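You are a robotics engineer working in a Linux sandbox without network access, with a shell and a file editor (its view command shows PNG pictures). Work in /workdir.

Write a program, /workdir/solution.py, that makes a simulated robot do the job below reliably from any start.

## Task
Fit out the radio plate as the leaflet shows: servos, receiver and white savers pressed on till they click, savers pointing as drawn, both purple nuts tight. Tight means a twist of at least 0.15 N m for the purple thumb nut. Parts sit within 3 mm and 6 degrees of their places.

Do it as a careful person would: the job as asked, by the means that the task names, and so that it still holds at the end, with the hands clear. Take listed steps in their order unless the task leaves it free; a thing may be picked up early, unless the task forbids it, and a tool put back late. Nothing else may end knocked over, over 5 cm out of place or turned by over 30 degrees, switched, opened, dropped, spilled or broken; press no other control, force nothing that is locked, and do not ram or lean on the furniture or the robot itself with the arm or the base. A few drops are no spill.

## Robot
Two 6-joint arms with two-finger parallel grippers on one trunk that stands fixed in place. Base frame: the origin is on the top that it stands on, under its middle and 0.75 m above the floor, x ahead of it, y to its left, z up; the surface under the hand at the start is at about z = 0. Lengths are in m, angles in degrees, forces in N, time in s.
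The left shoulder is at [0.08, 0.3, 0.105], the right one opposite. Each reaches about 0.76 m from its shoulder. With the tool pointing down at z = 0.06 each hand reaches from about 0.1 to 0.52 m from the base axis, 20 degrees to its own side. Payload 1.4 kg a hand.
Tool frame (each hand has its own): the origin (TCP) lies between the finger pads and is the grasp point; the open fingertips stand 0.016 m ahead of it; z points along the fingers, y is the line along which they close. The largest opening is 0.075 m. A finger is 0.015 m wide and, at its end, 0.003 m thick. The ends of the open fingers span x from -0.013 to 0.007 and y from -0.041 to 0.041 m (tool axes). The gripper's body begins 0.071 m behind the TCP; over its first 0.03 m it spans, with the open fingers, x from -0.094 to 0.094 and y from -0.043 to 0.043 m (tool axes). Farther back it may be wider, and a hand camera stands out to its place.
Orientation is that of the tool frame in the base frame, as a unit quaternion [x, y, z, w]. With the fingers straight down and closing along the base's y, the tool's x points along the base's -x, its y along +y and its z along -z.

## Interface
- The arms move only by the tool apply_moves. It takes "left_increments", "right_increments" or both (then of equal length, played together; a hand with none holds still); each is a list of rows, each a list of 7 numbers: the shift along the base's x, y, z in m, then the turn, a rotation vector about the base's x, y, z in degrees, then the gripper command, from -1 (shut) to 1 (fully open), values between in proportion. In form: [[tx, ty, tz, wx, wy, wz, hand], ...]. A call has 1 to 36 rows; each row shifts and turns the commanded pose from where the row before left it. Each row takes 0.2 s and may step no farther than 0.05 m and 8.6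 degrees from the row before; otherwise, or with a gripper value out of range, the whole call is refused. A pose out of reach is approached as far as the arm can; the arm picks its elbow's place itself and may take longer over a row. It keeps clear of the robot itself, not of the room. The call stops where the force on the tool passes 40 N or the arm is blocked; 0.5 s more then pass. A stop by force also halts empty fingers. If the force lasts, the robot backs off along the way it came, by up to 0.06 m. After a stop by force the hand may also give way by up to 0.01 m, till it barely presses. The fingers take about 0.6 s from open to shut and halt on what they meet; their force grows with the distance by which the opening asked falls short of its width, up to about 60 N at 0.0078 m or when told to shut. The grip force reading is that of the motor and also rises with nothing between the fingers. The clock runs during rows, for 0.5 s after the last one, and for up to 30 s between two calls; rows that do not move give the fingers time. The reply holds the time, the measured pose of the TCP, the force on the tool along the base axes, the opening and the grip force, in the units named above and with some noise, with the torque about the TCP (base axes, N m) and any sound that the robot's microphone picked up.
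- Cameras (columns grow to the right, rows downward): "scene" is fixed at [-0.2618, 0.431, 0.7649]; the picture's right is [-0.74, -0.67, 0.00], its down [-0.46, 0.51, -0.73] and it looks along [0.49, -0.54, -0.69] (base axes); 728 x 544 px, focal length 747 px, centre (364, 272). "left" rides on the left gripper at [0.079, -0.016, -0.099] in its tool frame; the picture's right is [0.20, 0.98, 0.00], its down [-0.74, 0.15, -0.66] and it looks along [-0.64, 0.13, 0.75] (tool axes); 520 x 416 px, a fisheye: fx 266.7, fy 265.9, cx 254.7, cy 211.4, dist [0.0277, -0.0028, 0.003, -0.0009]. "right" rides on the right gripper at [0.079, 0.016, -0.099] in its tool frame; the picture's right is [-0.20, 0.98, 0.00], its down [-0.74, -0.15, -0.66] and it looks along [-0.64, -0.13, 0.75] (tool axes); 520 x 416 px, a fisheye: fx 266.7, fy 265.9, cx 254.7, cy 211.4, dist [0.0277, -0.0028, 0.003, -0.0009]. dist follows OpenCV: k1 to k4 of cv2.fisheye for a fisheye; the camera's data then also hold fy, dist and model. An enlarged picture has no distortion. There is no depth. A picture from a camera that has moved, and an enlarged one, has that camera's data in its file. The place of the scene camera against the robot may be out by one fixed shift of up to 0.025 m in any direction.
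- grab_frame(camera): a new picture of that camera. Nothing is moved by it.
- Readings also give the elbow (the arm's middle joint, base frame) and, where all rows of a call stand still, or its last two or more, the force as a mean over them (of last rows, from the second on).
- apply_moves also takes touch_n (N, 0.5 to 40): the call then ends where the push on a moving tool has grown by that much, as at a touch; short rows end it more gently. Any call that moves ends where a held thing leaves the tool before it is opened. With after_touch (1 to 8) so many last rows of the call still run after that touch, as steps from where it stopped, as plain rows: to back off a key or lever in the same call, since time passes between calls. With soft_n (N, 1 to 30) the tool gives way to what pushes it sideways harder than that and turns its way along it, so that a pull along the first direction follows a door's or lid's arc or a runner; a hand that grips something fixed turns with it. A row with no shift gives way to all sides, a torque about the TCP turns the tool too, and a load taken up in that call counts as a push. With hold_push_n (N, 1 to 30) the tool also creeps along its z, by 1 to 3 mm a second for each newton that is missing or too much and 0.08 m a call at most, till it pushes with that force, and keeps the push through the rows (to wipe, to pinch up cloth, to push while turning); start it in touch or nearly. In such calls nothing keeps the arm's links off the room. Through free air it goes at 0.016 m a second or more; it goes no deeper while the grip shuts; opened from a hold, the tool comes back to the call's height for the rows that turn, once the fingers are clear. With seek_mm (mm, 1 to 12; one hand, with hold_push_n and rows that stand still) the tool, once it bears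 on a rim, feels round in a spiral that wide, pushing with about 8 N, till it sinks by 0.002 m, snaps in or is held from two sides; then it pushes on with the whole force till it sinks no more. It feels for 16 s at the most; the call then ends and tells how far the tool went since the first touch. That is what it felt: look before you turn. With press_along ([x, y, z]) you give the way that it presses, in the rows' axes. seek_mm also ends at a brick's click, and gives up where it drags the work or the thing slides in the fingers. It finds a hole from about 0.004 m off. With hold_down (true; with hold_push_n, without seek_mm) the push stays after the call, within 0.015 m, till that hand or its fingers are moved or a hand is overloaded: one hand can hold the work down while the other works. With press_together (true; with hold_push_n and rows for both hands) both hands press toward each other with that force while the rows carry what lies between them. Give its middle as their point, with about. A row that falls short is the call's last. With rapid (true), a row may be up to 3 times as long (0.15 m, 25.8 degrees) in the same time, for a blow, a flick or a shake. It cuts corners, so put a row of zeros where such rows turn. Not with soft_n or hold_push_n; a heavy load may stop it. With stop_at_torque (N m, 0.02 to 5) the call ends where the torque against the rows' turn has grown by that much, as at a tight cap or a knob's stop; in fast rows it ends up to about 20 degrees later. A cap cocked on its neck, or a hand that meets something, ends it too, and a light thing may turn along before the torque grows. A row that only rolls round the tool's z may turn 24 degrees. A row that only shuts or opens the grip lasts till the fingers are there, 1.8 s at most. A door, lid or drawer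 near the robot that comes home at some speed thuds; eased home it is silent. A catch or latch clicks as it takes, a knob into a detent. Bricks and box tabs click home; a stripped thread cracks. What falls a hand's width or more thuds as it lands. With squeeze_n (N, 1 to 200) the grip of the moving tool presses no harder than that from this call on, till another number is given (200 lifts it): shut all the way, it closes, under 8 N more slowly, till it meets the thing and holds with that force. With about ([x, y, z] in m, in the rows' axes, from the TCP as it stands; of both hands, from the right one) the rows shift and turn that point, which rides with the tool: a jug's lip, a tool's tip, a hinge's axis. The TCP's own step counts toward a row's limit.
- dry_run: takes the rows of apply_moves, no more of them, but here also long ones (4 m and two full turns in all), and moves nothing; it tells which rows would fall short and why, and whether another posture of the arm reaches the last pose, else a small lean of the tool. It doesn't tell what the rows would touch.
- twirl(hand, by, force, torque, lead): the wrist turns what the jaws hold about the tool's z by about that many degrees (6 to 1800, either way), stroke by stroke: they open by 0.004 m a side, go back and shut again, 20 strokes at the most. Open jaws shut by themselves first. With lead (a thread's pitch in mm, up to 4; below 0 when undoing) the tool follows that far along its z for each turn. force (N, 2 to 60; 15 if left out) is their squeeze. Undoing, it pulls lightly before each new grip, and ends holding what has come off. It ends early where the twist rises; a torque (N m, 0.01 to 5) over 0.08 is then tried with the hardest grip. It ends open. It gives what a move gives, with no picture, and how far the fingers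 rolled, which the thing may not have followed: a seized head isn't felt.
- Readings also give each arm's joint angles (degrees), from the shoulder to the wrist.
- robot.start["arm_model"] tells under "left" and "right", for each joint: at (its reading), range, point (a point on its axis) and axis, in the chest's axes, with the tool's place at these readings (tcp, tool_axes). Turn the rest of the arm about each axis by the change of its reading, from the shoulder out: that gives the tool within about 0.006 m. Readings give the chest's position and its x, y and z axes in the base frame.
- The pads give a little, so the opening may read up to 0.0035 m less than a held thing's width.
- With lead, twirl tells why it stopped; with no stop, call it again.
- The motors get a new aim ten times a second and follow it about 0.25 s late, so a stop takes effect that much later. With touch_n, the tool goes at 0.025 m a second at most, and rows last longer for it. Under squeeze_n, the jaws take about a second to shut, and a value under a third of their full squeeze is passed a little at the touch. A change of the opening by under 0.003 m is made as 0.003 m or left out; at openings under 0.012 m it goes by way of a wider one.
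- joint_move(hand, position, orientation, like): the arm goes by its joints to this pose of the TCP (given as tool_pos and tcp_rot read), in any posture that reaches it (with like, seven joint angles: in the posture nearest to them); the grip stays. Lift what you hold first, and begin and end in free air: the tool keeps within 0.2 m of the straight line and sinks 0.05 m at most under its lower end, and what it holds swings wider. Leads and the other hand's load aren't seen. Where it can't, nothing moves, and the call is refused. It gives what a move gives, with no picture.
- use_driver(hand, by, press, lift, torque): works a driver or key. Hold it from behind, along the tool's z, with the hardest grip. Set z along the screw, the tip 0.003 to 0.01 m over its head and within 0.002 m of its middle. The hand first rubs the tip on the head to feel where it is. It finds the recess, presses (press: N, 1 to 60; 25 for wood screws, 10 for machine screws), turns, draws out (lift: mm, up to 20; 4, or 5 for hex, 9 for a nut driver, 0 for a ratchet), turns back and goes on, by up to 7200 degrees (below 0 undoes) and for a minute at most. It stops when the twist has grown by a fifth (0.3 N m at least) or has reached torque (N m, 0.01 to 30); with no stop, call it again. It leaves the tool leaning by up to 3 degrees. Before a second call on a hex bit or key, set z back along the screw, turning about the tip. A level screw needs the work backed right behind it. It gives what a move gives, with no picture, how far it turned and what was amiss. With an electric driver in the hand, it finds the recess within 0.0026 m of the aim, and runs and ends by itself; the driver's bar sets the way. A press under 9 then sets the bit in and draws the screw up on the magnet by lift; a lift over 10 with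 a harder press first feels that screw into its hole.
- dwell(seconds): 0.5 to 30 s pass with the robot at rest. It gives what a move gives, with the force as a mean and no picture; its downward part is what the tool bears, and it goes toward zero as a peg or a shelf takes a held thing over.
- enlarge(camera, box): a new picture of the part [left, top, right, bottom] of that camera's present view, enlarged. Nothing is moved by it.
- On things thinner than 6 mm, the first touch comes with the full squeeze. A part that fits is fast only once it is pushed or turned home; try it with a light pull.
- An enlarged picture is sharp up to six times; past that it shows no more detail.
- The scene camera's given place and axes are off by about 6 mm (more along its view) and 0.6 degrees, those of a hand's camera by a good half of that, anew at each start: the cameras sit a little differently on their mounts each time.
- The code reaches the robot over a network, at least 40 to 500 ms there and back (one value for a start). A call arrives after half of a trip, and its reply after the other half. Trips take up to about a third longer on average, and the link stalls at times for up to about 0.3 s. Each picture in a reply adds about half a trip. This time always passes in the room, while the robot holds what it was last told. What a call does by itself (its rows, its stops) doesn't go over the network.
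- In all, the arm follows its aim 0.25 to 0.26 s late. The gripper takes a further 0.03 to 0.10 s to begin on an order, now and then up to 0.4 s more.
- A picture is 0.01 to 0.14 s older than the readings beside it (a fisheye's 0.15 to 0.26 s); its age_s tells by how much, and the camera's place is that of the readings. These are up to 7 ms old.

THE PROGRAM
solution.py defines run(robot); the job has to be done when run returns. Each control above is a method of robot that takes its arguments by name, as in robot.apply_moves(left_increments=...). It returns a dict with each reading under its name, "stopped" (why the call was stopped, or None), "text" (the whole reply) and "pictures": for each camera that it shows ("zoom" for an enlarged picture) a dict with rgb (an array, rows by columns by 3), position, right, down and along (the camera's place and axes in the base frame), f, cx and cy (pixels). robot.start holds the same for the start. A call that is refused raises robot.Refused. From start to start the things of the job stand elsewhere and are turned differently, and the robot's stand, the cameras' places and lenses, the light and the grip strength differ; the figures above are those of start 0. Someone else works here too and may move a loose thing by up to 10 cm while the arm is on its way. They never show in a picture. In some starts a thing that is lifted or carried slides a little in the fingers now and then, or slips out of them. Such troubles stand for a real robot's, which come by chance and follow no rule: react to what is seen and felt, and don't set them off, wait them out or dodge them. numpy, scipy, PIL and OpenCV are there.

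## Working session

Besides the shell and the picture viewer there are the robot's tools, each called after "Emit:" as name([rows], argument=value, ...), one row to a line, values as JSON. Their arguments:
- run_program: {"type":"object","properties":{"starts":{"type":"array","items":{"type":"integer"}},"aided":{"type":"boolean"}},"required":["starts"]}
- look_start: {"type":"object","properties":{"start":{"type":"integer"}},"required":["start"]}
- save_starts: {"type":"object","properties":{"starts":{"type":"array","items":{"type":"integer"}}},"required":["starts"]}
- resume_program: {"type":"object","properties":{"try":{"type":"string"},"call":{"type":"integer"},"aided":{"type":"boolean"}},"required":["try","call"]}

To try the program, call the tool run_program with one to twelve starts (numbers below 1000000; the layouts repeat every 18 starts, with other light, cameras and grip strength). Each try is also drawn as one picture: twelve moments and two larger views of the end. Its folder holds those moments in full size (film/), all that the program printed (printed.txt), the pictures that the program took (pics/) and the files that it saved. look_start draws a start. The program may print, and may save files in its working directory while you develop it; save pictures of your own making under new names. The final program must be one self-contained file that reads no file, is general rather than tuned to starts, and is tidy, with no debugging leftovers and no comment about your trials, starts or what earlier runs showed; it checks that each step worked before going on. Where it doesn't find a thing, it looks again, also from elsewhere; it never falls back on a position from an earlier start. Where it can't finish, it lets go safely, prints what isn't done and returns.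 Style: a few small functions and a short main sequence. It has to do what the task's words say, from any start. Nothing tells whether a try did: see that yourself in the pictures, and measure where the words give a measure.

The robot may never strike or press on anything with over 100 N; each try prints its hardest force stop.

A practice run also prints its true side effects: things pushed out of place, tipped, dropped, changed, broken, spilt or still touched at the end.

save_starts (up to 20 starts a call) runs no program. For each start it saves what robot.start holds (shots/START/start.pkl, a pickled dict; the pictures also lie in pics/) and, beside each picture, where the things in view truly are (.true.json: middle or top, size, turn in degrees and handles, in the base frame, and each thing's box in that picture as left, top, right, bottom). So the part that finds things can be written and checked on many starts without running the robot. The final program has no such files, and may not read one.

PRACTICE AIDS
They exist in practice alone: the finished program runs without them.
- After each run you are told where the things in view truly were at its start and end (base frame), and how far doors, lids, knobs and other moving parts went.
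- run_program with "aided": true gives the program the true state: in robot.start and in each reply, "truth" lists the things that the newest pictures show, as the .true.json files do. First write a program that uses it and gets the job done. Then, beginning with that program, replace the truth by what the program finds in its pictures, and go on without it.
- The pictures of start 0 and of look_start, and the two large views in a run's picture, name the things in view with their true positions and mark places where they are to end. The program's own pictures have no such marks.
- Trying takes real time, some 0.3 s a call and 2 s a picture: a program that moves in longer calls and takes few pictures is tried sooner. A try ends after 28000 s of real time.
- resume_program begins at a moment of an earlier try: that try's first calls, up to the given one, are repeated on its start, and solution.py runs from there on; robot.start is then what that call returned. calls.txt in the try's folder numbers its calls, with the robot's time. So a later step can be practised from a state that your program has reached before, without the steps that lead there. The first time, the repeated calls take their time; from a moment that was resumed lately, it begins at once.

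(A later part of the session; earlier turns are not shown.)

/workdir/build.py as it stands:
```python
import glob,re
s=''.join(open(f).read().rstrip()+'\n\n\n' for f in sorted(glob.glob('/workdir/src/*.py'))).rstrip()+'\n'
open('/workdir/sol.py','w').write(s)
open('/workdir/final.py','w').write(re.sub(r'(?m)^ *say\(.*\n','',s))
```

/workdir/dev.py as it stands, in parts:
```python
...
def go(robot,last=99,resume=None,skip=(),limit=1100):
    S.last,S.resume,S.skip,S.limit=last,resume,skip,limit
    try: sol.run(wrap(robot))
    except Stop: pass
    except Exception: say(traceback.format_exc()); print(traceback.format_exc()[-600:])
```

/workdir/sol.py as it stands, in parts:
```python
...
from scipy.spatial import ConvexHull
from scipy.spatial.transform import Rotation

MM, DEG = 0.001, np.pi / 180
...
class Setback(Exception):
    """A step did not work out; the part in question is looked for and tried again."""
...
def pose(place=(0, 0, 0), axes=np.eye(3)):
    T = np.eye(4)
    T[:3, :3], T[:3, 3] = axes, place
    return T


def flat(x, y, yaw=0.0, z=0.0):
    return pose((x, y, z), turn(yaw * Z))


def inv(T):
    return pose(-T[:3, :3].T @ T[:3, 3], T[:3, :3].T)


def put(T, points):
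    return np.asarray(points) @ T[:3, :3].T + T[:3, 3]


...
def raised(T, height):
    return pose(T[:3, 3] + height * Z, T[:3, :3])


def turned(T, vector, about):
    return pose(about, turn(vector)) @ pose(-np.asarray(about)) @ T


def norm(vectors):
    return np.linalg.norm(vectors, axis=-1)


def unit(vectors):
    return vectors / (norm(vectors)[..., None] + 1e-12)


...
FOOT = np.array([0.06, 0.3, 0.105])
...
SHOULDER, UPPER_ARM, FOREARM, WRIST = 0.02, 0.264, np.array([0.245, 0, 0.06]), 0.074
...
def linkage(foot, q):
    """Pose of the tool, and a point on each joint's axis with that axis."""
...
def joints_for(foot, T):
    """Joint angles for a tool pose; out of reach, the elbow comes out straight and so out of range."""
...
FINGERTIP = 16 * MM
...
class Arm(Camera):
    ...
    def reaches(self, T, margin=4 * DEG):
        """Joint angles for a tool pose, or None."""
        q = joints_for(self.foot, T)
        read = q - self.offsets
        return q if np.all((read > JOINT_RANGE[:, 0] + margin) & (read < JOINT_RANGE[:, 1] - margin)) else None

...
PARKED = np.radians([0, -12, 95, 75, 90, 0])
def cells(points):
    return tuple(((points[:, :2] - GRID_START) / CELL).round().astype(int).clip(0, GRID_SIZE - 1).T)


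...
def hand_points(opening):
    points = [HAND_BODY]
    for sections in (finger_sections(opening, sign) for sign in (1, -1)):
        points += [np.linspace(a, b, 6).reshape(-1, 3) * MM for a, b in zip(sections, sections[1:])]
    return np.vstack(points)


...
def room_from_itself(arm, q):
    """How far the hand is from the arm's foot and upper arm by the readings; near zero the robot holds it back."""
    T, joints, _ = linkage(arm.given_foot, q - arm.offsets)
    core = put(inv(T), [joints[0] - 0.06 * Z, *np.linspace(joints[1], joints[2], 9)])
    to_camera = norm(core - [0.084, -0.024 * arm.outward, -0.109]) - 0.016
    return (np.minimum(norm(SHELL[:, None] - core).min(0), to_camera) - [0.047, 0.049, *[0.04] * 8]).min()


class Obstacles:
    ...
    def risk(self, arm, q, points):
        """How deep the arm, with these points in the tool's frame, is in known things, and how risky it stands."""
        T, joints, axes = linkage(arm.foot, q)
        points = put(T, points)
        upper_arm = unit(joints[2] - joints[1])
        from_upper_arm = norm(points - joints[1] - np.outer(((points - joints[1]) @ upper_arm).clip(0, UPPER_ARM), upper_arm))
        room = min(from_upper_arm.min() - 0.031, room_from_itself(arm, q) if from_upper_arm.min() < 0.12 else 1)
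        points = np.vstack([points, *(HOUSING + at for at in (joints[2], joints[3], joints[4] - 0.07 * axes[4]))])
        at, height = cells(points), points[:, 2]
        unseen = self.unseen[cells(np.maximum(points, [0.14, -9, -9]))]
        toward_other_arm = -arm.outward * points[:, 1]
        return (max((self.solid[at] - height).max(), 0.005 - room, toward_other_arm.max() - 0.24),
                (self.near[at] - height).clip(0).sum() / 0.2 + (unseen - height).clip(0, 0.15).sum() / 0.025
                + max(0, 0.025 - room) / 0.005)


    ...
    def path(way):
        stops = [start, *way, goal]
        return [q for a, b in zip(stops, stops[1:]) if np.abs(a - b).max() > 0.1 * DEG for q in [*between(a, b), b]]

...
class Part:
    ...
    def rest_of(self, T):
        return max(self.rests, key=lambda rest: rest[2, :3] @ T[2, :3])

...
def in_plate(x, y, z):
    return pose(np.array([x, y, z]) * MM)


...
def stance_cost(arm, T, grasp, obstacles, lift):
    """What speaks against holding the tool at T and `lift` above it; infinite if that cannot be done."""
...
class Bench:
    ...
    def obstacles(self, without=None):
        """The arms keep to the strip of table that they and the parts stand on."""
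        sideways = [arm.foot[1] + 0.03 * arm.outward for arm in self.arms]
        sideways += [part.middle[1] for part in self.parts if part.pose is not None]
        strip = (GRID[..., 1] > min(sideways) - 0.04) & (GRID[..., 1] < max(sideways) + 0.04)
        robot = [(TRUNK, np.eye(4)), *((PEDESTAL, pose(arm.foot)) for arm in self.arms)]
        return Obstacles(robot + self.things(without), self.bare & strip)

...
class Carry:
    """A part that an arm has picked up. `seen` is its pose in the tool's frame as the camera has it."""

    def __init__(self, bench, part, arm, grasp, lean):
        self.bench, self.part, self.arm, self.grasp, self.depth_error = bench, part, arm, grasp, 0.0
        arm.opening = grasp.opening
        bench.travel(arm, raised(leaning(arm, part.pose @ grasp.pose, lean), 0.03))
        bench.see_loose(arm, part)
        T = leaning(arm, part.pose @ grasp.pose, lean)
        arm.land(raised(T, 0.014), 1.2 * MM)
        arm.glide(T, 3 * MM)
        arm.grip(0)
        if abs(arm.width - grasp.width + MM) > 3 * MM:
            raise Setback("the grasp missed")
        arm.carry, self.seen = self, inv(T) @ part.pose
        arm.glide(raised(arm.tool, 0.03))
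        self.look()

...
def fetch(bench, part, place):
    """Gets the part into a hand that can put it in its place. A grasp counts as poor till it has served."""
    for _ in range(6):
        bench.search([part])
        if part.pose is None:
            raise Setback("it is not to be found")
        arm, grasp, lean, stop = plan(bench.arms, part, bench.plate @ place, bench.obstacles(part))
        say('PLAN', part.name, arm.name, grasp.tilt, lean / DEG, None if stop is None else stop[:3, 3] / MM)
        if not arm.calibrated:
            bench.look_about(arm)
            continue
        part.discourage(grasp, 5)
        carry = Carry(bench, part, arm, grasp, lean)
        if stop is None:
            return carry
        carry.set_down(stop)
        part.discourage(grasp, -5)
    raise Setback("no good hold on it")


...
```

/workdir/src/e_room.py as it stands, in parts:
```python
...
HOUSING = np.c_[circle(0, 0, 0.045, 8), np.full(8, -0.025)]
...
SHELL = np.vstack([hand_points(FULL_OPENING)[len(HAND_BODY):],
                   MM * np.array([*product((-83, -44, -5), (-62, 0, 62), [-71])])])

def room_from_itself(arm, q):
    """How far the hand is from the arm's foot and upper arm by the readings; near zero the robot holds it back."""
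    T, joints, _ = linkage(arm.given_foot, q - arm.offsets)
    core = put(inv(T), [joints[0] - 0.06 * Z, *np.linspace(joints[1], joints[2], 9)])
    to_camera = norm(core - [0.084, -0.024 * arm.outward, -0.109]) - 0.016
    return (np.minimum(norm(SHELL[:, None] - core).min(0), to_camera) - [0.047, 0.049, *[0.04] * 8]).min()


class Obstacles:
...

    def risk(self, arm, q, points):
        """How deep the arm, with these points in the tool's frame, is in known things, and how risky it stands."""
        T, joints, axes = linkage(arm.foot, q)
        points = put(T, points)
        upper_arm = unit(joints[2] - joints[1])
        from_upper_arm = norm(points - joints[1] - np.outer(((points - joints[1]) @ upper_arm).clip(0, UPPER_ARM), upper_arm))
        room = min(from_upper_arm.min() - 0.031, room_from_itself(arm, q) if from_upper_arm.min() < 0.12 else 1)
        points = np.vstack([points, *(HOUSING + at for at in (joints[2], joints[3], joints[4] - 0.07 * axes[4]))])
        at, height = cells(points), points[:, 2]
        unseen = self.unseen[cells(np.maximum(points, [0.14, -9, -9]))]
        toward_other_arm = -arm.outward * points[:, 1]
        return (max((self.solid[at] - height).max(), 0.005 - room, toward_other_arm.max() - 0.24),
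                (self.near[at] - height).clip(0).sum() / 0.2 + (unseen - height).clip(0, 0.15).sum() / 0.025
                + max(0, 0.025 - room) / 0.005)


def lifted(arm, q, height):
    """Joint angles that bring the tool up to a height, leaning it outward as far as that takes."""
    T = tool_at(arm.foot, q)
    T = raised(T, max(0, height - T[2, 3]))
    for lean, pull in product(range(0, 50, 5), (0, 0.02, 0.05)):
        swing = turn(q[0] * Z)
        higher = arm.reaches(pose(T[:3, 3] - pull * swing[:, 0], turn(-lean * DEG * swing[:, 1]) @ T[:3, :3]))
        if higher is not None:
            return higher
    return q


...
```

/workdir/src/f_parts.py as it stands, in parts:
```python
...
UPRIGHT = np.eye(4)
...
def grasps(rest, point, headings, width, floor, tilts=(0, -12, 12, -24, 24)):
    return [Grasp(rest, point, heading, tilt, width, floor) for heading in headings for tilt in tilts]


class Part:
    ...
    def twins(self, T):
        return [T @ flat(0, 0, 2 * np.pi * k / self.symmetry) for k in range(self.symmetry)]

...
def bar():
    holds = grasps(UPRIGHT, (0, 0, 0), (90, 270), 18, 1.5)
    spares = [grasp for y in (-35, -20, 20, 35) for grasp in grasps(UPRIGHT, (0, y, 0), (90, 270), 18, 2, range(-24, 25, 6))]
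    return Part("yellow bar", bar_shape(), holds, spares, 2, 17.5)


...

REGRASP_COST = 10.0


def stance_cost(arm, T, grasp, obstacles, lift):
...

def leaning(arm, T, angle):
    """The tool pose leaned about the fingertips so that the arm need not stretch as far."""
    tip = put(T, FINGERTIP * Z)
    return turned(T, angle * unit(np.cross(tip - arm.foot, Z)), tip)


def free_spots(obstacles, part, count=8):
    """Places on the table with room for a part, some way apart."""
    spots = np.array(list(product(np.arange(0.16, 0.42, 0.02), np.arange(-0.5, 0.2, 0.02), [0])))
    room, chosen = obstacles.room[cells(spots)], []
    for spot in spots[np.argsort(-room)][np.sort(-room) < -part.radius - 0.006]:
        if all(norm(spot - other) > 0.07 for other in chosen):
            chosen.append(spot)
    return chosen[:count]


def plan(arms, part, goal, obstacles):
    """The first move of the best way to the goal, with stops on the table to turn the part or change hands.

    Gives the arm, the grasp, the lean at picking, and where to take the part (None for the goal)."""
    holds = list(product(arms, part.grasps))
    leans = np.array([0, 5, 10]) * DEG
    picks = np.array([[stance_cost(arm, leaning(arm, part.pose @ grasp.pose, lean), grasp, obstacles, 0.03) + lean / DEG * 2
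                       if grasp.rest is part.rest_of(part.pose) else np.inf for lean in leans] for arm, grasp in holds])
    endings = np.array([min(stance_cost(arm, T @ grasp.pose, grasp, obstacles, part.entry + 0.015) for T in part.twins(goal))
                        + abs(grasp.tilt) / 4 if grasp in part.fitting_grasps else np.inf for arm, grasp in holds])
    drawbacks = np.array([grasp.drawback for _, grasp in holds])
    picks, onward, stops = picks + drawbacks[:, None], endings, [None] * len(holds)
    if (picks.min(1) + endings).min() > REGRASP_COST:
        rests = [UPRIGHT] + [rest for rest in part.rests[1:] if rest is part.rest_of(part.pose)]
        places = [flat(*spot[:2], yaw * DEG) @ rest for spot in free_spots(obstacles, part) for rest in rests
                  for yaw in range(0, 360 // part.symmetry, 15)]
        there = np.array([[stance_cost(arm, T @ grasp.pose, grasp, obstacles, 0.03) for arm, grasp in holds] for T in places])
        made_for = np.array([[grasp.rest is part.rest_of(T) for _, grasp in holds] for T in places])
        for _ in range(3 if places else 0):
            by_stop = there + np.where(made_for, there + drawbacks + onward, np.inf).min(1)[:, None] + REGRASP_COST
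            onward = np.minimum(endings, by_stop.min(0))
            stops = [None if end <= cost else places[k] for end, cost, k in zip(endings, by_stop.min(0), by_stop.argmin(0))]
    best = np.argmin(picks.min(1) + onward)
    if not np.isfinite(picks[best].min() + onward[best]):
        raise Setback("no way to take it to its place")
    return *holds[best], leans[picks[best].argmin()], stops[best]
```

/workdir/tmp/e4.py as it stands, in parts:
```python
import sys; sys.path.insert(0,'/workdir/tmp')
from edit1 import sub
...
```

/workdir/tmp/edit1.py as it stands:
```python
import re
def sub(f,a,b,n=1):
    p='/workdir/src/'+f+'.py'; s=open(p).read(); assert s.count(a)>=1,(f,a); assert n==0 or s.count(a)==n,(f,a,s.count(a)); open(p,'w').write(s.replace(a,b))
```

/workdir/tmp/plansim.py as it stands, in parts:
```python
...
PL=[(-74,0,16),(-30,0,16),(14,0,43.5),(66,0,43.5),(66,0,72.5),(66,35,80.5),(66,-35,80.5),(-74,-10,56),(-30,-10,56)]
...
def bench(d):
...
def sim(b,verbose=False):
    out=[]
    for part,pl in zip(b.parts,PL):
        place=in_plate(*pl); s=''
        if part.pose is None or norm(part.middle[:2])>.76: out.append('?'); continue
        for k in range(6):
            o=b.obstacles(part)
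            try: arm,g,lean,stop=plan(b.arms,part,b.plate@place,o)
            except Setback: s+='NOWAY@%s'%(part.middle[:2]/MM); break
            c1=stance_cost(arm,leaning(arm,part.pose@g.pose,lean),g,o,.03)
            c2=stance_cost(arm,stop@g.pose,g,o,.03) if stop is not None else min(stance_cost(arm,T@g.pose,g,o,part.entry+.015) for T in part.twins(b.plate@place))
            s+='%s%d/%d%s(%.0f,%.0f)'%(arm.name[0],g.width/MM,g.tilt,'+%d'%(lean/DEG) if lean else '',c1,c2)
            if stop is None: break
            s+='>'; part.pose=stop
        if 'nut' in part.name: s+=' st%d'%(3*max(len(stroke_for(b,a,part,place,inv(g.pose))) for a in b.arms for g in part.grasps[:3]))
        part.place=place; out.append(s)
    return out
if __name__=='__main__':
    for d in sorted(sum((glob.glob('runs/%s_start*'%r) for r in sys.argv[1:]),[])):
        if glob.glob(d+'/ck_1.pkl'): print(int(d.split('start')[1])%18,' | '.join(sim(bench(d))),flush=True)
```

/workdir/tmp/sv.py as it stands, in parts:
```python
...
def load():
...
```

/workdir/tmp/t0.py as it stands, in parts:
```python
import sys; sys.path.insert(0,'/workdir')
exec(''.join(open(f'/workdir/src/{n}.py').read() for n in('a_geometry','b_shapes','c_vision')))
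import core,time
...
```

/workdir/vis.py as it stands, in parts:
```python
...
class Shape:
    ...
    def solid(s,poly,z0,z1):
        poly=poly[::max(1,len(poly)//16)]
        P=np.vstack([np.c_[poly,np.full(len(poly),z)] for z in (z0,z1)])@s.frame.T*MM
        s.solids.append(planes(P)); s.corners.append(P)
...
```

```bash
cd /workdir; cat > tmp/p7.py <<'EOF'
import sys; sys.path.insert(0,'tmp')
from plansim import *
def why(arm,T,g,o):
    q=joints_for(arm.foot,T); P=put(T,hand_points(g.opening)); d=o.solid[cells(P)]-P[:,2]; i=d.argmax()
    _,J,_=linkage(arm.foot,q); ua=unit(J[2]-J[1]); fu=norm(P-J[1]-np.outer(((P-J[1])@ua).clip(0,UPPER_ARM),ua)).min()
    return '%s q%s solid %.0f at %s (%s) room %.0f/%.0f upper %.0f unseen %.0f risk %.1f'%(arm.name[0],q/DEG,d[i]/MM,hand_points(g.opening)[i]/MM,P[i]/MM,room_from_itself(arm,q)/MM,room_from_itself(arm,joints_for(arm.foot,raised(T,.03)))/MM,fu/MM,(o.unseen[cells(P)]-P[:,2]).max()/MM,o.risk(arm,q,hand_points(g.opening))[1])
if __name__=='__main__':
    d,k=sys.argv[1],int(sys.argv[2])
    b=bench('runs/'+d)
    for p,pl in zip(b.parts[:k],PL): p.place=in_plate(*pl)
    p=b.parts[k]; o=b.obstacles(p); print(d,p.name,p.middle/MM,np.arctan2(*p.pose[1::-1,0])/DEG,'plate',b.state[18:20]/MM,b.state[20]/DEG)
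    for arm in b.arms:
      for g in p.grasps:
        T=p.pose@g.pose
        if g.rest is p.rest_of(p.pose) and arm.reaches(T) is not None: print(int(g.width/MM),put(g.pose,FINGERTIP*Z)/MM,g.tilt,why(arm,T,g,o),'%.1f'%stance_cost(arm,T,g,o,.03))
EOF
./py tmp/p7.py 032_start47 4; ./py tmp/p7.py 032_start41 0 | sort -k30 | head -30
```

```text
032_start47 yellow bar [ 186. -224.    4.] 120.46533080405693 plate [257. -72.] -93.89398131139258
18 [0. 1. 2.] 0 r q[ 31. -13. 141.  52.  90.   0.] solid -4 at [-77.  42. -59.] ([ 230. -150.   76.]) room -12/4 upper 27 unseen -2 risk 8.8 inf
18 [0. 1. 3.] -12 r q[ 31. -28. 149.  47.  90.   1.] solid 61 at [100. -30. -94.] ([  96. -312.   89.]) room -34/-20 upper 5 unseen -1 risk 15.1 inf
18 [0. 1. 3.] 12 r q[ 31.   1. 133.  59.  90.   0.] solid 17 at [-70.  40. -52.] ([ 236. -148.   55.]) room 18/21 upper 51 unseen -2 risk 4.2 inf
18 [0. 1. 4.] -24 r q[ 31. -45. 157.  44.  90.   1.] solid 87 at [100. -30. -94.] ([  83. -320.   63.]) room -32/-38 upper 9 unseen -1 risk 27.9 inf
18 [0. 1. 4.] 24 r q[ 31.  13. 124.  66.  90.   0.] solid 37 at [-64.  38. -46.] ([ 238. -149.   35.]) room 34/33 upper 68 unseen -2 risk 5.5 inf
18 [  0. -34.   4.] -24 r q[ 31. -34. 153.  36.  90.   1.] solid 62 at [ 100.    0. -120.] ([  89. -281.   88.]) room -18/-22 upper 22 unseen -2 risk 10.8 inf
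18 [  0. -34.   4.] -18 r q[ 31. -26. 149.  39.  90.   0.] solid -10 at [ 5. 17. 16.] ([ 202. -195.    2.]) room -15/-11 upper 24 unseen -2 risk 9.3 inf
18 [  0. -34.   3.] -12 r q[ 31. -19. 144.  43.  90.   0.] solid -5 at [-64.  38. -46.] ([ 239. -149.   77.]) room -7/2 upper 36 unseen -2 risk 7.7 inf
18 [  0. -34.   3.] -6 r q[ 31. -12. 139.  46.  90.   0.] solid 8 at [-58.  36. -40.] ([ 241. -150.   64.]) room 5/16 upper 50 unseen -2 risk 6.2 87.6
18 [  0. -34.   2.] 0 r q[ 31.  -5. 134.  50.  90.   0.] solid 20 at [-51.  34. -34.] ([ 242. -152.   52.]) room 19/31 upper 61 unseen -2 risk 5.0 inf
18 [  0. -34.   3.] 6 r q[ 31.   2. 130.  55.  90.   0.] solid 25 at [-51.  34. -34.] ([ 246. -149.   47.]) room 34/39 upper 72 unseen -2 risk 4.7 inf
18 [  0. -34.   3.] 12 r q[ 31.   8. 125.  59.  90.   0.] solid 35 at [-45.  32. -28.] ([ 245. -153.   37.]) room 47/46 upper 81 unseen -2 risk 6.2 inf
18 [  0. -34.   4.] 18 r q[ 31.  14. 120.  64.  90.   0.] solid 40 at [-45.  32. -28.] ([ 248. -151.   32.]) room 52/50 upper 88 unseen -2 risk 7.0 inf
18 [  0. -34.   5.] 24 r q[ 31.  20. 115.  69.  90.   0.] solid 46 at [-45.  32. -28.] ([ 250. -150.   27.]) room 57/54 upper 93 unseen -2 risk 8.5 inf
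18 [  0. -19.   4.] -24 r q[ 31. -38. 155.  40.  90.   1.] solid 86 at [100.   0. -94.] ([  85. -284.   64.]) room -27/-33 upper 17 unseen -2 risk 17.6 inf
18 [  0. -19.   4.] -18 r q[ 31. -30. 151.  42.  90.   1.] solid 73 at [100.   0. -94.] ([  91. -280.   77.]) room -27/-22 upper 9 unseen -2 risk 13.2 inf
18 [  0. -19.   3.] -12 r q[ 31. -23. 146.  44.  90.   0.] solid -10 at [ 5. 17. 16.] ([ 189. -203.    2.]) room -20/-9 upper 22 unseen -2 risk 10.7 inf
18 [  0. -19.   3.] -6 r q[ 31. -15. 142.  47.  90.   0.] solid -5 at [-70.  40. -52.] ([ 236. -148.   78.]) room -8/5 upper 35 unseen -2 risk 7.8 inf
18 [  0. -19.   2.] 0 r q[ 31.  -8. 137.  51.  90.   0.] solid 8 at [-64.  38. -46.] ([ 238. -149.   64.]) room 5/19 upper 46 unseen -2 risk 5.8 87.3
18 [  0. -19.   3.] 6 r q[ 31.  -2. 133.  55.  90.   0.] solid 15 at [-64.  38. -46.] ([ 243. -146.   58.]) room 20/29 upper 58 unseen -2 risk 3.8 inf
18 [  0. -19.   3.] 12 r q[ 31.   5. 128.  59.  90.   0.] solid 26 at [-58.  36. -40.] ([ 242. -149.   46.]) room 35/35 upper 68 unseen -2 risk 4.2 inf
18 [  0. -19.   4.] 18 r q[ 31.  11. 124.  63.  90.   0.] solid 36 at [-51.  34. -34.] ([ 240. -153.   36.]) room 42/41 upper 76 unseen -2 risk 5.7 inf
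18 [  0. -19.   5.] 24 r q[ 31.  17. 119.  68.  90.   0.] solid 45 at [-84.  20. -65.] ([ 286. -142.   45.]) room 49/45 upper 83 unseen -2 risk 7.5 inf
18 [ 0. 21.  4.] -24 r q[ 31. -53. 159.  50.  90.   1.] solid 86 at [100. -30. -94.] ([  66. -330.   64.]) room -26/-31 upper 19 unseen -2 risk 33.5 inf
18 [ 0. 21.  4.] -18 r q[ 31. -43. 155.  50.  90.   1.] solid 73 at [100. -30. -94.] ([  72. -326.   77.]) room -36/-30 upper 5 unseen -2 risk 25.6 inf
18 [ 0. 21.  3.] -12 r q[ 31. -35. 152.  51.  90.   1.] solid 60 at [100. -30. -94.] ([  79. -322.   90.]) room -40/-25 upper 9 unseen -2 risk 16.8 inf
18 [ 0. 21.  3.] -6 r q[ 31. -26. 148.  52.  90.   1.] solid 49 at [100. -30. -94.] ([  87. -317.  101.]) room -35/-18 upper 3 unseen -2 risk 15.3 inf
18 [ 0. 21.  2.] 0 r q[ 31. -18. 145.  54.  90.   0.] solid 38 at [100. -30. -94.] ([  97. -312.  112.]) room -25/-9 upper 8 unseen -2 risk 12.2 inf
18 [ 0. 21.  3.] 6 r q[ 31. -11. 141.  56.  90.   0.] solid 27 at [100.   0. -94.] ([  92. -280.  123.]) room -12/1 upper 21 unseen -2 risk 8.9 inf
18 [ 0. 21.  3.] 12 r q[ 31.  -4. 137.  59.  90.   0.] solid 7 at [-84.  43. -65.] ([ 231. -148.   65.]) room 2/7 upper 33 unseen -2 risk 6.3 83.3
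18 [ 0. 21.  4.] 18 r q[ 31.   3. 133.  62.  90.   0.] solid 21 at [-77.  42. -59.] ([ 230. -150.   51.]) room 13/14 upper 43 unseen -2 risk 5.0 inf
18 [ 0. 21.  5.] 24 r q[ 31.   9. 129.  65.  90.   0.] solid 31 at [-77.  42. -59.] ([ 233. -148.   42.]) room 19/21 upper 52 unseen -2 risk 4.5 inf
18 [ 0. 36.  4.] -24 r q[ 32. -59. 159.  55.  90.   1.] solid 86 at [100. -30. -94.] ([  53. -337.   64.]) room -16/-28 upper 26 unseen -2 risk 32.5 inf
18 [ 0. 36.  4.] -18 r q[ 31. -49. 157.  54.  90.   1.] solid 73 at [100. -30. -94.] ([  59. -334.   77.]) room -27/-30 upper 14 unseen -2 risk 32.5 inf
18 [ 0. 36.  3.] -12 r q[ 31. -39. 154.  54.  90.   1.] solid 60 at [100. -30. -94.] ([  66. -330.   90.]) room -34/-29 upper 2 unseen -2 risk 19.4 inf
18 [ 0. 36.  3.] -6 r q[ 31. -31. 151.  54.  90.   1.] solid 49 at [100. -30. -94.] ([  74. -325.  101.]) room -36/-24 upper 2 unseen -2 risk 15.5 inf
18 [ 0. 36.  2.] 0 r q[ 31. -22. 147.  55.  90.   1.] solid 38 at [ 78.   0. -94.] ([  87. -282.  112.]) room -31/-17 upper 4 unseen -2 risk 14.0 inf
18 [ 0. 36.  3.] 6 r q[ 31. -15. 144.  57.  90.   0.] solid 27 at [100. -30. -94.] ([  94. -313.  123.]) room -20/-8 upper 7 unseen -2 risk 11.6 inf
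18 [ 0. 36.  3.] 12 r q[ 31.  -7. 140.  59.  90.   0.] solid 18 at [100.   0. -94.] ([  90. -281.  132.]) room -9/-3 upper 19 unseen -2 risk 8.9 inf
18 [ 0. 36.  4.] 18 r q[ 31.  -0. 136.  62.  90.   0.] solid 15 at [-94.  45. -71.] ([ 232. -145.   58.]) room 1/4 upper 30 unseen -2 risk 6.8 inf
18 [ 0. 36.  5.] 24 r q[ 31.   6. 133.  65.  90.   0.] solid 28 at [-84.  43. -65.] ([ 227. -150.   45.]) room 9/12 upper 39 unseen -2 risk 5.7 inf
18 [0. 1. 4.] 24 l q[-64.  67.  32.  79. 114. -95.] solid 37 at [-64.  38. -46.] ([ 238. -149.   35.]) room 206/167 upper 216 unseen -2 risk 5.5 inf
18 [  0. -34.   4.] 18 l q[-62.  68.  27.  83. 108. -93.] solid 40 at [-45.  32. -28.] ([ 248. -151.   32.]) room 192/162 upper 211 unseen -2 risk 7.0 inf
18 [  0. -34.   5.] 24 l q[-61.  68.  31.  81. 114. -91.] solid 46 at [-45.  32. -28.] ([ 250. -150.   27.]) room 198/164 upper 214 unseen -2 risk 8.5 inf
18 [  0. -19.   4.] 18 l q[-64.  69.  27.  83. 108. -95.] solid 36 at [-51.  34. -34.] ([ 240. -153.   36.]) room 193/162 upper 212 unseen -2 risk 5.7 inf
18 [  0. -19.   5.] 24 l q[-62.  67.  32.  80. 114. -93.] solid 45 at [-84.  20. -65.] ([ 286. -142.   45.]) room 202/166 upper 215 unseen -2 risk 7.5 inf
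18 [ 0. 21.  5.] 24 l q[-67.  68.  31.  78. 114. -98.] solid 31 at [-77.  42. -59.] ([ 233. -148.   42.]) room 206/169 upper 216 unseen -2 risk 3.4 inf
18 [ 0. 36.  5.] 24 l q[ -68.   69.   29.   78.  114. -100.] solid 28 at [-84.  43. -65.] ([ 227. -150.   45.]) room 205/170 upper 216 unseen -2 risk 2.3 inf
032_start41 blue servo [ 156. -259.   10.] 124.21629500488181 plate [ 360. -181.] -6.204009258228306
54 [-6.  0. 28.] -15 r q[  18.  -36.  152.   68.   76. -107.] solid -10 at [ 5. 35. 16.] ([ 133. -288.    2.]) room -27/-17 upper 39 unseen -2 risk 12.8 inf
54 [-8. -0. 26.] 0 r q[  1. -32. 152.  60.  90.  56.] solid -11 at [ 5. 35. 16.] ([ 184. -238.    2.]) room -23/-25 upper 28 unseen -2 risk 13.2 inf
54 [-6. -0. 26.] -15 r q[ 24. -40. 153.  63. 105.  79.] solid 64 at [  6. -63. -71.] ([  90. -274.   86.]) room -23/-28 upper 28 unseen -2 risk 13.8 inf
54 [-8.  0. 28.] 0 r q[ 44. -38. 154.  64.  90. -80.] solid -11 at [ 5. 35. 16.] ([ 133. -288.    2.]) room -19/-20 upper 41 unseen -2 risk 27.8 inf
54 [-5. -0. 26.] -30 r q[ 50. -33. 153.  70. 119. 108.] solid -10 at [ 5. 35. 16.] ([ 185. -239.    2.]) room -17/-25 upper 39 unseen -2 risk 30.8 inf
40 [-5.  0. 13.] -12 r q[ 31. -39. 153.  67.  78. -93.] solid -12 at [ 5. 28. 16.] ([ 130. -271.    4.]) room -23/-14 upper 39 unseen -4 risk 12.6 inf
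38 [-5. 13. 19.] 12 r q[ 29. -13. 144.  61.  91.  -5.] solid 21 at [ 78.  30. -94.] ([  82. -269.  129.]) room -32/-23 upper 15 unseen -4 risk 12.7 inf
38 [-4. 13. 19.] -24 r q[ 17. -65. 159.  63.  83. -15.] solid 75 at [ 78.   0. -94.] ([  47. -329.   75.]) room -12/-37 upper 31 unseen -4 risk 13.6 inf
38 [-6. 13. 19.] 0 r q[ 27. -28. 150.  59.  90.  -7.] solid 36 at [ 78.   0. -94.] ([  79. -308.  114.]) room -47/-36 upper 15 unseen -4 risk 16.9 inf
40 [-6.  0. 13.] 0 r q[ 52. -37. 153.  63.  90. -72.] solid -12 at [ 5. 28. 16.] ([ 130. -271.    4.]) room -21/-20 upper 38 unseen -4 risk 28.0 inf
54 [-3. -0. 26.] 40 r q[-25.  12. 139.  65.  71.  24.] solid -7 at [-77.  38. -59.] ([ 250. -329.   15.]) room 20/7 upper 54 unseen 413 risk 105.9 107.1
54 [-3. -0. 26.] 45 r q[-27.  18. 137.  67.  70.  21.] solid 3 at [-90.  63. -71.] ([ 281. -331.    5.]) room 24/11 upper 52 unseen 550 risk 133.9 188.9
54 [-4. -0. 26.] 30 r q[-22.   0. 143.  62.  74.  30.] solid -11 at [-7. 38. 16.] ([ 193. -246.    3.]) room 7/-1 upper 57 unseen 160 risk 62.5 131.8
54 [-6. -0. 26.] 15 r q[-14. -17. 148.  60.  80.  41.] solid -11 at [-7. 38. 16.] ([ 193. -247.    3.]) room -11/-14 upper 40 unseen 25 risk 9.5 inf
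54 [-3.  0. 28.] 40 r q[ 85.   3. 149.  61. 114. -32.] solid -11 at [-7. 38. 16.] ([ 125. -281.    2.]) room -11/-23 upper 40 unseen 34 risk 12.0 inf
54 [-4.  0. 28.] 30 r q[ 80. -10. 152.  61. 111. -41.] solid -11 at [-7. 38. 16.] ([ 124. -280.    3.]) room -18/-24 upper 33 unseen 21 risk 13.0 inf
54 [-3.  0. 28.] 45 r q[ 87.  10. 147.  61. 115. -28.] solid -11 at [-7. 38. 16.] ([ 125. -281.    2.]) room -6/-20 upper 45 unseen 41 risk 13.1 inf
38 [-5. 13. 19.] -12 r q[ 24. -46. 155.  59.  88. -10.] solid 58 at [100.   0. -94.] ([  43. -331.   92.]) room -32/-42 upper 17 unseen -4 risk 15.4 inf
54 [-6.  0. 28.] 15 r q[ 66. -28. 154.  62. 103. -57.] solid -11 at [-7. 38. 16.] ([ 124. -280.    3.]) room -18/-21 upper 33 unseen -3 risk 27.1 inf
40 [-5.  0. 13.] 12 r q[ 69. -28. 152.  62. 100. -55.] solid -12 at [-7. 31. 16.] ([ 121. -263.    4.]) room -23/-22 upper 34 unseen -4 risk 28.0 inf
54 [-4. -0. 26.] -40 l q[-84.  45.  72.  26.  72. -22.] solid -10 at [ 5. 35. 16.] ([ 185. -239.    2.]) room 295/281 upper 271 unseen -2 risk 4.2 inf
54 [-5. -0. 26.] -30 l q[-83.  55.  50.  48.  77. -24.] solid -10 at [ 5. 35. 16.] ([ 185. -239.    2.]) room 240/220 upper 250 unseen -2 risk 4.4 inf
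54 [-4. -0. 26.] -45 l q[-85.  42.  81.  17.  70. -21.] solid -10 at [ 5. 35. 16.] ([ 185. -240.    2.]) room 315/304 upper 279 unseen -2 risk 4.6 inf
38 [-3. 13. 19.] 24 r q[ 30.   2. 137.  65.  92.  -4.] solid -12 at [-7. 30. 16.] ([ 132. -235.    4.]) room -11/-7 upper 26 unseen -4 risk 7.7 inf
```

```bash
cd /workdir; cat > tmp/lay.py <<'EOF'
from sol import *; import json,glob
np.set_printoptions(precision=0,suppress=True,linewidth=220,floatmode='fixed')
T,P,A=linkage(FOOT,PARKED); print('parked',T[:3,3]/MM,P/MM, put(T,hand_points(.075))[:,2].min()/MM)
for s in range(18):
    th={}
    for f in glob.glob('shots/%d/pics/*.true.json'%s):
        j=json.load(open(f)); j=j if isinstance(j,list) else j.get('things',j)
        for t in j: th[t['name']+str(np.round(t['centre'],2))]=t
    L=list(th.values()); pl=[t for t in L if 'plate' in t['name']][0]; c=np.array(pl['centre'])
    print(s,'plate',c[:2]/MM,int(pl['yaw']),' '.join('%s%s'%(t['name'][:3],np.array(t['centre'][:2])/MM) for t in L if t is not pl and t['name'].split()[0] in 'blue red green orange yellow purple white'))
EOF
./py tmp/lay.py
```

```text
parked [310. 300. 213.] [[ 60. 300. 105.]
 [ 80. 300. 105.]
 [ 25. 300. 363.]
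 [261. 300. 453.]
 [289. 300. 384.]
 [289. 300. 384.]] 196.5738585049346
0 plate [ 155. -120.] -65 ora[ 278. -219.] yel[ 352. -147.] blu[379.  70.] whi[65. 61.] red[166.  69.] whi[328. -83.] gre[277. -29.] pur[ 368. -332.]
1 plate [186.  58.] -145 ora[ 305. -206.] yel[ 274. -328.] blu[ 272. -114.] whi[335. -97.] red[ 190. -215.] gre[367.  68.] pur[ 397. -221.]
2 plate [ 182. -162.] -76 ora[ 378. -229.] yel[ 241. -343.] blu[ 311. -136.] whi[385. -89.] red[211.  65.] whi[ 79. 107.] gre[ 384. -156.] pur[ 358. -295.]
3 plate [ 255. -189.] -111 ora[307.   3.] yel[ 285. -350.] blu[417. -19.] whi[ 408. -158.] red[111.  30.] whi[428.  47.] gre[482.  -1.] pur[ 209. -366.]
4 plate [ 209. -138.] 1 ora[ 409. -134.] yel[ 224. -330.] blu[110.  -6.] whi[444.  62.] red[556.  98.] whi[342.  -1.] gre[ 351. -261.] pur[ 368. -195.]
5 plate [ 360. -178.] -7 ora[259.   5.] yel[ 269. -325.] blu[ 155. -254.] whi[508. 143.] red[164.  27.] whi[269.  67.] gre[412.  60.] pur[381. -79.]
6 plate [ 227. -108.] -96 ora[ 421. -133.] yel[ 396. -286.] blu[96. 69.] whi[366. 126.] red[207.  74.] gre[155. 212.] pur[410.  34.]
7 plate [ 250. -103.] -140 ora[ 373. -255.] yel[ 201. -351.] blu[ 453. -249.] whi[390. -89.] red[370.  71.] whi[305.  69.] gre[464. -72.] pur[ 232. -284.] pur[432.   2.]
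8 plate [ 348. -185.] 82 ora[ 164. -349.] yel[ 188. -531.] blu[ 336. -376.] whi[ 245. -164.] red[ 461. -187.] gre[ 458. -572.] pur[ 364. -588.] pur[ 481. -409.]
9 plate [ 321. -248.] 177 ora[ 468. -401.] yel[ 364. -362.] blu[ 92. -91.] whi[414. -41.] red[504.  67.] gre[ 427. -127.] pur[ 397. -473.]
10 plate [ 204. -160.] 8 ora[ 186. -293.] yel[ 288. -328.] blu[266.  81.] whi[ 337. -124.] red[370.  96.] gre[291. -45.] pur[ 342. -248.]
11 plate [254. -73.] -94 ora[ 352. -278.] yel[ 181. -223.] blu[225. 177.] whi[163. -21.] red[382. -15.] whi[397.  45.] gre[463. 214.] pur[405. -89.]
12 plate [187. -89.] -114 ora[329. -60.] yel[ 343. -348.] blu[ 325. -135.] whi[ 420. -322.] red[320.  78.] whi[182.  67.] gre[ 360. -235.] pur[338.   6.] pur[ 489. -354.]
13 plate [183. -81.] -175 ora[ 412. -244.] yel[ 437. -307.] blu[494. -35.] whi[345. -59.] red[379.  55.] gre[ 472. -182.] pur[ 347. -175.]
14 plate [ 316. -188.] -81 ora[ 170. -206.] yel[ 330. -356.] blu[ 479. -212.] whi[505. -69.] red[434.  -8.] whi[337.  53.] gre[337. -32.] pur[ 429. -299.]
15 plate [ 334. -134.] -90 ora[ 142. -228.] yel[ 229. -369.] blu[431.  76.] whi[ 494. -180.] red[ 228. -184.] gre[176.   1.] pur[ 402. -345.]
16 plate [194. -59.] -177 ora[ 166. -201.] yel[ 318. -276.] blu[239. 132.] whi[329.  20.] red[394.  64.] whi[344. -63.] gre[ 336. -194.] pur[354. 179.] pur[ 182. -284.]
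17 plate [ 270. -190.] -174 ora[ 472. -268.] yel[ 253. -351.] blu[426. -33.] whi[248. 103.] red[126.  86.] gre[412. -95.] pur[ 460. -327.]
```

```bash
cd /workdir; cat > tmp/e5.py <<'EOF'
import sys,re; sys.path.insert(0,'/workdir/tmp')
from edit1 import sub
sub('e_room','toward_other_arm = -arm.outward * points[:, 1]\n','under_other_arm = np.minimum(-arm.outward * points[:, 1] - 0.24, height - 0.13)\n')
sub('e_room','toward_other_arm.max() - 0.24),','under_other_arm.max()),')
sub('e_room','under_other_arm','into_other_arm',0)
s=open('/workdir/src/f_parts.py').read()
a=s.index('def leaning('); b=s.index('def free_spots')
s=s[:a]+'''def askew(arm, T, lean, twist):
    """The tool pose leaned about the fingertips, so that the arm need not stretch as far, and twisted about them."""
    tip = put(T, FINGERTIP * Z)
    return turned(turned(T, twist * DEG * Z, tip), lean * DEG * unit(np.cross(tip - arm.foot, Z)), tip)


def best_pick(arm, part, grasp, obstacles):
    """Cost, lean and twist of a pick; where the hand has no room to stand square, the fingers square the part up."""
    best = np.inf, 0, 0
    for extra, lean, twist in SLANTS if grasp.rest is part.rest_of(part.pose) else ():
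        if extra < best[0]:
            T = askew(arm, part.pose @ grasp.pose, lean, twist)
            best = min(best, (extra + stance_cost(arm, T, grasp, obstacles, 0.03), lean, twist))
    return best


'''+s[b:]
a=s.index('def plan(')
s=s[:a]+'''def plan(arms, part, goal, obstacles):
    """The first move of the best way to the goal, with stops on the table to turn the part or change hands.

    Gives the arm, the grasp, its lean and twist, and where to take the part (None for the goal)."""
    holds = list(product(arms, part.grasps))
    drawbacks = np.array([grasp.drawback for _, grasp in holds])
    picks = np.array([best_pick(arm, part, grasp, obstacles) for arm, grasp in holds])
    endings = np.full(len(holds), np.inf)
    for k, (arm, grasp) in enumerate(holds):
        for T in part.twins(goal) if grasp in part.fitting_grasps else ():
            cost = stance_cost(arm, T @ grasp.pose, grasp, obstacles, part.entry + 0.015) + abs(grasp.tilt) / 4
            endings[k] = min(endings[k], cost)
    onward, stops = endings, [None] * len(holds)
    if (picks[:, 0] + drawbacks + endings).min() > REGRASP_COST:
        rests = [UPRIGHT] + [rest for rest in part.rests[1:] if rest is part.rest_of(part.pose)]
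        places = [flat(*spot[:2], yaw * DEG) @ rest for spot in free_spots(obstacles, part) for rest in rests
                  for yaw in range(0, 360 // part.symmetry, 15)]
        there = np.array([[stance_cost(arm, T @ grasp.pose, grasp, obstacles, 0.03) for arm, grasp in holds]
                          for T in places])
        made_for = np.array([[grasp.rest is part.rest_of(T) for _, grasp in holds] for T in places])
        for _ in range(3 if places else 0):
            by_stop = there + np.where(made_for, there + drawbacks + onward, np.inf).min(1)[:, None] + REGRASP_COST
            onward = np.minimum(endings, by_stop.min(0))
            stops = [None if end <= cost else places[k] for end, cost, k in zip(endings, by_stop.min(0), by_stop.argmin(0))]
    totals = picks[:, 0] + drawbacks + onward
    if not np.isfinite(totals.min()):
        raise Setback("no way to take it to its place")
    return *holds[totals.argmin()], picks[totals.argmin(), 1:], stops[totals.argmin()]
'''
s=s.replace('''REGRASP_COST = 10.0
''','''REGRASP_COST = 10.0
SLANTS = ((0, 0, 0), (10, 5, 0), (10, 0, -10), (10, 0, 10), (20, 10, 0), (22, 0, -20), (22, 0, 20))  # cost, lean, twist
''').replace('for y in (-35, -20, 20, 35) for grasp in grasps(UPRIGHT, (0, y, 0), (90, 270), 18, 2, range(-24, 25, 6))]','for y in (-33, -18, 18, 33) for grasp in grasps(UPRIGHT, (0, y, 0), (90, 270), 18, 2)]')
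open('/workdir/src/f_parts.py','w').write(s)
sub('i_carry','arm, grasp, lean):','arm, grasp, lean, twist):')
sub('i_carry','leaning(arm, part.pose @ grasp.pose, lean)','askew(arm, part.pose @ grasp.pose, lean, twist)',0)
sub('i_carry','self, inv(T) @ part.pose','self, inv(askew(arm, part.pose @ grasp.pose, lean, 0)) @ part.pose')
sub('i_carry','arm, grasp, lean, stop = plan','arm, grasp, slant, stop = plan')
sub('i_carry','lean / DEG,','slant,')
sub('i_carry','Carry(bench, part, arm, grasp, lean)','Carry(bench, part, arm, grasp, *slant)')
EOF
python3 tmp/e5.py; python3 build.py
python3 - <<'EOF'
s=open('/workdir/tmp/plansim.py').read()
s=s.replace("leaning(arm,part.pose@g.pose,lean)","askew(arm,part.pose@g.pose,*lean)").replace("'+%d'%(lean/DEG) if lean else ''","'+%d,%d'%tuple(lean) if lean.any() else ''").replace("'runs/%s_start*'%r","'runs/%s*'%r")
open('/workdir/tmp/plansim.py','w').write(s)
EOF
ls -d runs/03[234]*/ck_1.pkl | tr '\n' ' '; (./py tmp/plansim.py 032_start47 032_start41 032_start44 034_start55 & ./py tmp/plansim.py 034_start65 034_start59 034_start62 034_start58; wait)
```

```text
runs/032_start36/ck_1.pkl runs/032_start37/ck_1.pkl runs/032_start38/ck_1.pkl runs/032_start39/ck_1.pkl runs/032_start40/ck_1.pkl runs/032_start41/ck_1.pkl runs/032_start42/ck_1.pkl runs/032_start43/ck_1.pkl runs/032_start44/ck_1.pkl runs/032_start45/ck_1.pkl runs/032_start46/ck_1.pkl runs/032_start47/ck_1.pkl runs/033_start48/ck_1.pkl runs/033_start49/ck_1.pkl runs/033_start50/ck_1.pkl runs/034_start54/ck_1.pkl runs/034_start55/ck_1.pkl runs/034_start57/ck_1.pkl runs/034_start58/ck_1.pkl runs/034_start59/ck_1.pkl runs/034_start60/ck_1.pkl runs/034_start61/ck_1.pkl runs/034_start62/ck_1.pkl runs/034_start63/ck_1.pkl runs/034_start64/ck_1.pkl runs/034_start65/ck_1.pkl 4 r40/12(0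,0)>r54/-45(2,1)>r20/0(0,1) | l54/-30(3,3)>r54/-45(2,1)>r20/0(0,1) | r36/0(0,1) | r29/0(2,1) | r18/12(2,2) | r24/0(0,1) st216 | r24/0(0,1) st237 | l15/12(2,3) | r15/0(0,0)
5 r54/15+0,20(3,1)>r54/40(2,2)>r20/0(0,1) | r38/0(0,0)>r54/40(3,2)>r20/0(0,1) | r36/0+5,0(3,1) | r29/0(0,1) | r18/0(1,3) | r24/0(0,2) st201 | r24/0(1,1) st213 | r15/0(0,0) | l15/-12(6,2)>r15/0(0,0)
5 r54/40+0,20(15,2)>r20/0(0,1) | l54/-40(4,4)>r20/0(0,1) | r36/0+5,0(1,1) | r29/0(0,1) | r18/0(1,3) | r24/0(0,2) st201 | r24/0(0,1) st213 | r15/0(0,0) | l15/-12(3,2)>r15/0(0,0)
8 r54/40(3,2)>r20/0(0,1) | r38/0(0,0)>r54/-45(2,1)>r20/0(0,1) | r36/12(5,3) | r29/12+0,-20(3,0)>r29/0(0,1) | r18/0(1,2) | r24/0(0,1) st213 | r24/12(6,0) st213 | r15/0(0,0) | r15/0(0,0)
8 r54/40(3,2)>r20/0(0,1) | r38/0(0,0)>r54/-45(2,1)>r20/0(0,1) | r26/-12(5,1) | r29/24(5,0)>r29/0(0,1) | r18/0(1,2) | r24/0(1,1) st216 | r24/12(9,0) st216 | r15/0(0,0) | r15/0(0,0)
11 l54/-40(4,4)>r20/0(0,1) | r38/-12(0,0)>r54/40(2,2)>r20/0(0,1) | l26/-12(3,3) | r29/0(0,1) | r18/0+0,-10(4,1)>r18/0(1,1) | r24/0(0,1) st219 | r24/0(0,1) st240 | r15/-12(1,0) | r15/0(1,0)
11 l54/-40(4,4)>r20/0(0,3) | r38/-12(0,0)>r54/40(2,2)>r20/0(0,1) | l26/-12(5,3) | r29/0(0,1) | r18/0+0,-10(4,1)>r18/0(1,1) | r24/0(0,1) st216 | r24/0(0,1) st240 | r15/-12(1,0) | r15/0(1,0)
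1 r38/0(0,0)>r54/-45(2,1)>r20/0(0,5) | r54/40(3,2)>r20/0(0,3) | r36/0(2,1) | r29/0(0,1) | r18/0(1,2) | r24/0(0,1) st216 | r24/0(0,1) st165 | r15/-12(0,0) | r15/0(1,2)
```

```bash
cd /workdir; cat > tmp/e6.py <<'EOF'
import sys,re; sys.path.insert(0,'/workdir/tmp')
from edit1 import sub
sub('f_parts','        if extra < best[0]:\n','        if extra < best[0] and (grasp.width < 0.03 or not twist):\n')
EOF
python3 tmp/e6.py; python3 build.py; ./py tmp/p7.py 034_start59 0 | grep -v " r q" ; ./py tmp/p7.py 034_start59 0 | grep -v inf; ./py tmp/plansim.py 034_start59
```

```text
034_start59 blue servo [ 157. -252.   10.] 123.75410093918626 plate [ 361. -176.] -6.589536063859617
54 [-5. -0. 26.] -30 l q[-82.  53.  54.  46.  77. -23.] solid -10 at [ 5. 35. 16.] ([ 186. -232.    2.]) room 245/226 upper 252 unseen 29 risk 2.3 inf
54 [-4. -0. 26.] -40 l q[-84.  43.  75.  25.  73. -22.] solid -10 at [ 5. 35. 16.] ([ 186. -233.    2.]) room 297/284 upper 272 unseen 28 risk 1.2 inf
54 [-4. -0. 26.] -45 l q[-85.  40.  83.  15.  70. -21.] solid -10 at [ 5. 35. 16.] ([ 186. -233.    2.]) room 316/305 upper 280 unseen 28 risk 1.0 inf
38 [-3. 13. 19.] 24 l q[ -70.   69.   28.   77.  113. -105.] solid -12 at [-7. 30. 16.] ([ 133. -228.    4.]) room 206/172 upper 218 unseen 28 risk 6.4 inf
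034_start59 blue servo [ 157. -252.   10.] 123.75410093918626 plate [ 361. -176.] -6.589536063859617
54 [-4. -0. 26.] 30 r q[-20.  -0. 143.  62.  73.  32.] solid -11 at [-7. 38. 16.] ([ 194. -239.    2.]) room 5/-2 upper 56 unseen 87 risk 44.7 119.2
54 [-3. -0. 26.] 40 r q[-24.  11. 140.  64.  70.  26.] solid -7 at [-77.  38. -59.] ([ 250. -323.   15.]) room 18/6 upper 59 unseen 333 risk 87.9 89.1
54 [-3. -0. 26.] 45 r q[-25.  17. 138.  66.  69.  23.] solid 3 at [-90.  63. -71.] ([ 281. -325.    5.]) room 24/10 upper 56 unseen 430 risk 110.8 165.8
5 r54/40(89,2)>r20/0(0,1) | l54/-40(4,4)>r20/0(0,1) | r36/0+5,0(1,1) | r29/0(0,1) | r18/0(1,3) | r24/0(0,2) st201 | r24/0(0,1) st213 | r15/0(0,0) | l15/-12(3,2)>r15/0(0,0)
```

```bash
cd /workdir; cat > tmp/e7.py <<'EOF'
import sys,re; sys.path.insert(0,'/workdir/tmp')
from edit1 import sub
s=open('/workdir/src/e_room.py').read()
a=s.index('    def risk('); b=s.index('def lifted')
s=s[:a]+'''    def risk(self, arm, q, points):
        """How deep the arm, with these points in the tool's frame, is in known things, and how risky it stands."""
        T, joints, axes = linkage(arm.foot, q)
        points = put(T, points)
        room = cdist(points, np.linspace(joints[1], joints[2], 14)).min() - 0.031
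        if room < 0.09:
            room = min(room, room_from_itself(arm, q))
        points = np.vstack([points, *(HOUSING + at for at in (joints[2], joints[3], joints[4] - 0.07 * axes[4]))])
        room = min(room, (cdist(points * [1, -arm.outward, 1], PARKED_ARM[:, :3]) - PARKED_ARM[:, 3]).min())
        at, height = cells(points), points[:, 2]
        unseen = self.unseen[cells(np.maximum(points, [0.14, -9, -9]))]
        return (max((self.solid[at] - height).max(), 0.005 - room),
                (self.near[at] - height).clip(0).sum() / 0.2 + (unseen - height).clip(0, 0.15).sum() / 0.025
                + max(0, 0.025 - room) / 0.005)


'''+s[b:]
s=s.replace('''def room_from_itself''','''def spheres_round(q):
    """Spheres that hold the left arm in a posture."""
    T, joints, _ = linkage(FOOT, q)
    stops = np.c_[[*joints[1:5], put(T, [0, 0, -0.1]), put(T, [-0.01, 0, -0.02])], [0.045, 0.05, 0.06, 0.06, 0.11, 0.06]]
    return np.vstack([np.linspace(a, b, 6) for a, b in zip(stops, stops[1:])])


PARKED_ARM = spheres_round(PARKED)


def room_from_itself''')
s=s.replace('norm(SHELL[:, None] - core).min(0)','cdist(SHELL, core).min(0)')
open('/workdir/src/e_room.py','w').write(s)
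sub('a_geometry','from scipy.spatial.transform','from scipy.spatial.distance import cdist\nfrom scipy.spatial.transform')
EOF
python3 tmp/e7.py; python3 build.py; ./py tmp/p7.py 034_start59 0 | grep -v " r q" ; time ./py tmp/plansim.py 034_start59 032_start41; python3 mont.py tmp/m.png 2 1.0 shots/5/pics/000_scene.png shots/5/pics/000_right.png
```

```text
034_start59 blue servo [ 157. -252.   10.] 123.75410093918626 plate [ 361. -176.] -6.589536063859617
54 [-5. -0. 26.] -30 l q[-82.  53.  54.  46.  77. -23.] solid -10 at [ 5. 35. 16.] ([ 186. -232.    2.]) room 245/226 upper 252 unseen 29 risk 7.3 74.3
54 [-4. -0. 26.] -40 l q[-84.  43.  75.  25.  73. -22.] solid -10 at [ 5. 35. 16.] ([ 186. -233.    2.]) room 297/284 upper 272 unseen 28 risk 7.9 inf
54 [-4. -0. 26.] -45 l q[-85.  40.  83.  15.  70. -21.] solid -10 at [ 5. 35. 16.] ([ 186. -233.    2.]) room 316/305 upper 280 unseen 28 risk 8.3 inf
38 [-3. 13. 19.] 24 l q[ -70.   69.   28.   77.  113. -105.] solid -12 at [-7. 30. 16.] ([ 133. -228.    4.]) room 206/172 upper 218 unseen 28 risk 12.3 inf
5 l38/24+10,0(64,3)>r54/-45(2,3)>r20/0(0,1) | r38/0(0,0)>r54/40(3,2)>r20/0(0,1) | r36/0+5,0(3,1) | r29/0(0,1) | r18/0(1,3) | r24/0(0,2) st201 | r24/0(1,1) st213 | r15/0(0,0) | l15/-12(6,2)>r15/0(0,0)
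5 l38/24+10,0(10,3)>r54/40(2,2)>r20/0(0,1) | l54/-40(4,4)>r20/0(0,1) | r36/0+5,0(1,1) | r29/0(0,1) | r18/0(1,3) | r24/0(0,2) st201 | r24/0(0,1) st213 | r15/0(0,0) | l15/-12(3,2)>r15/0(0,0)
real	0m54.153s
user	0m54.170s
sys	0m0.140s
```

```bash
cd /workdir; cat > solution.py <<'EOF'
import sys; sys.path.insert(0,'/workdir')
import dev
def run(robot): dev.go(robot,skip=(9,),limit=900)
EOF
./py -c "import dev; print('ok')"
```

```text
ok
```

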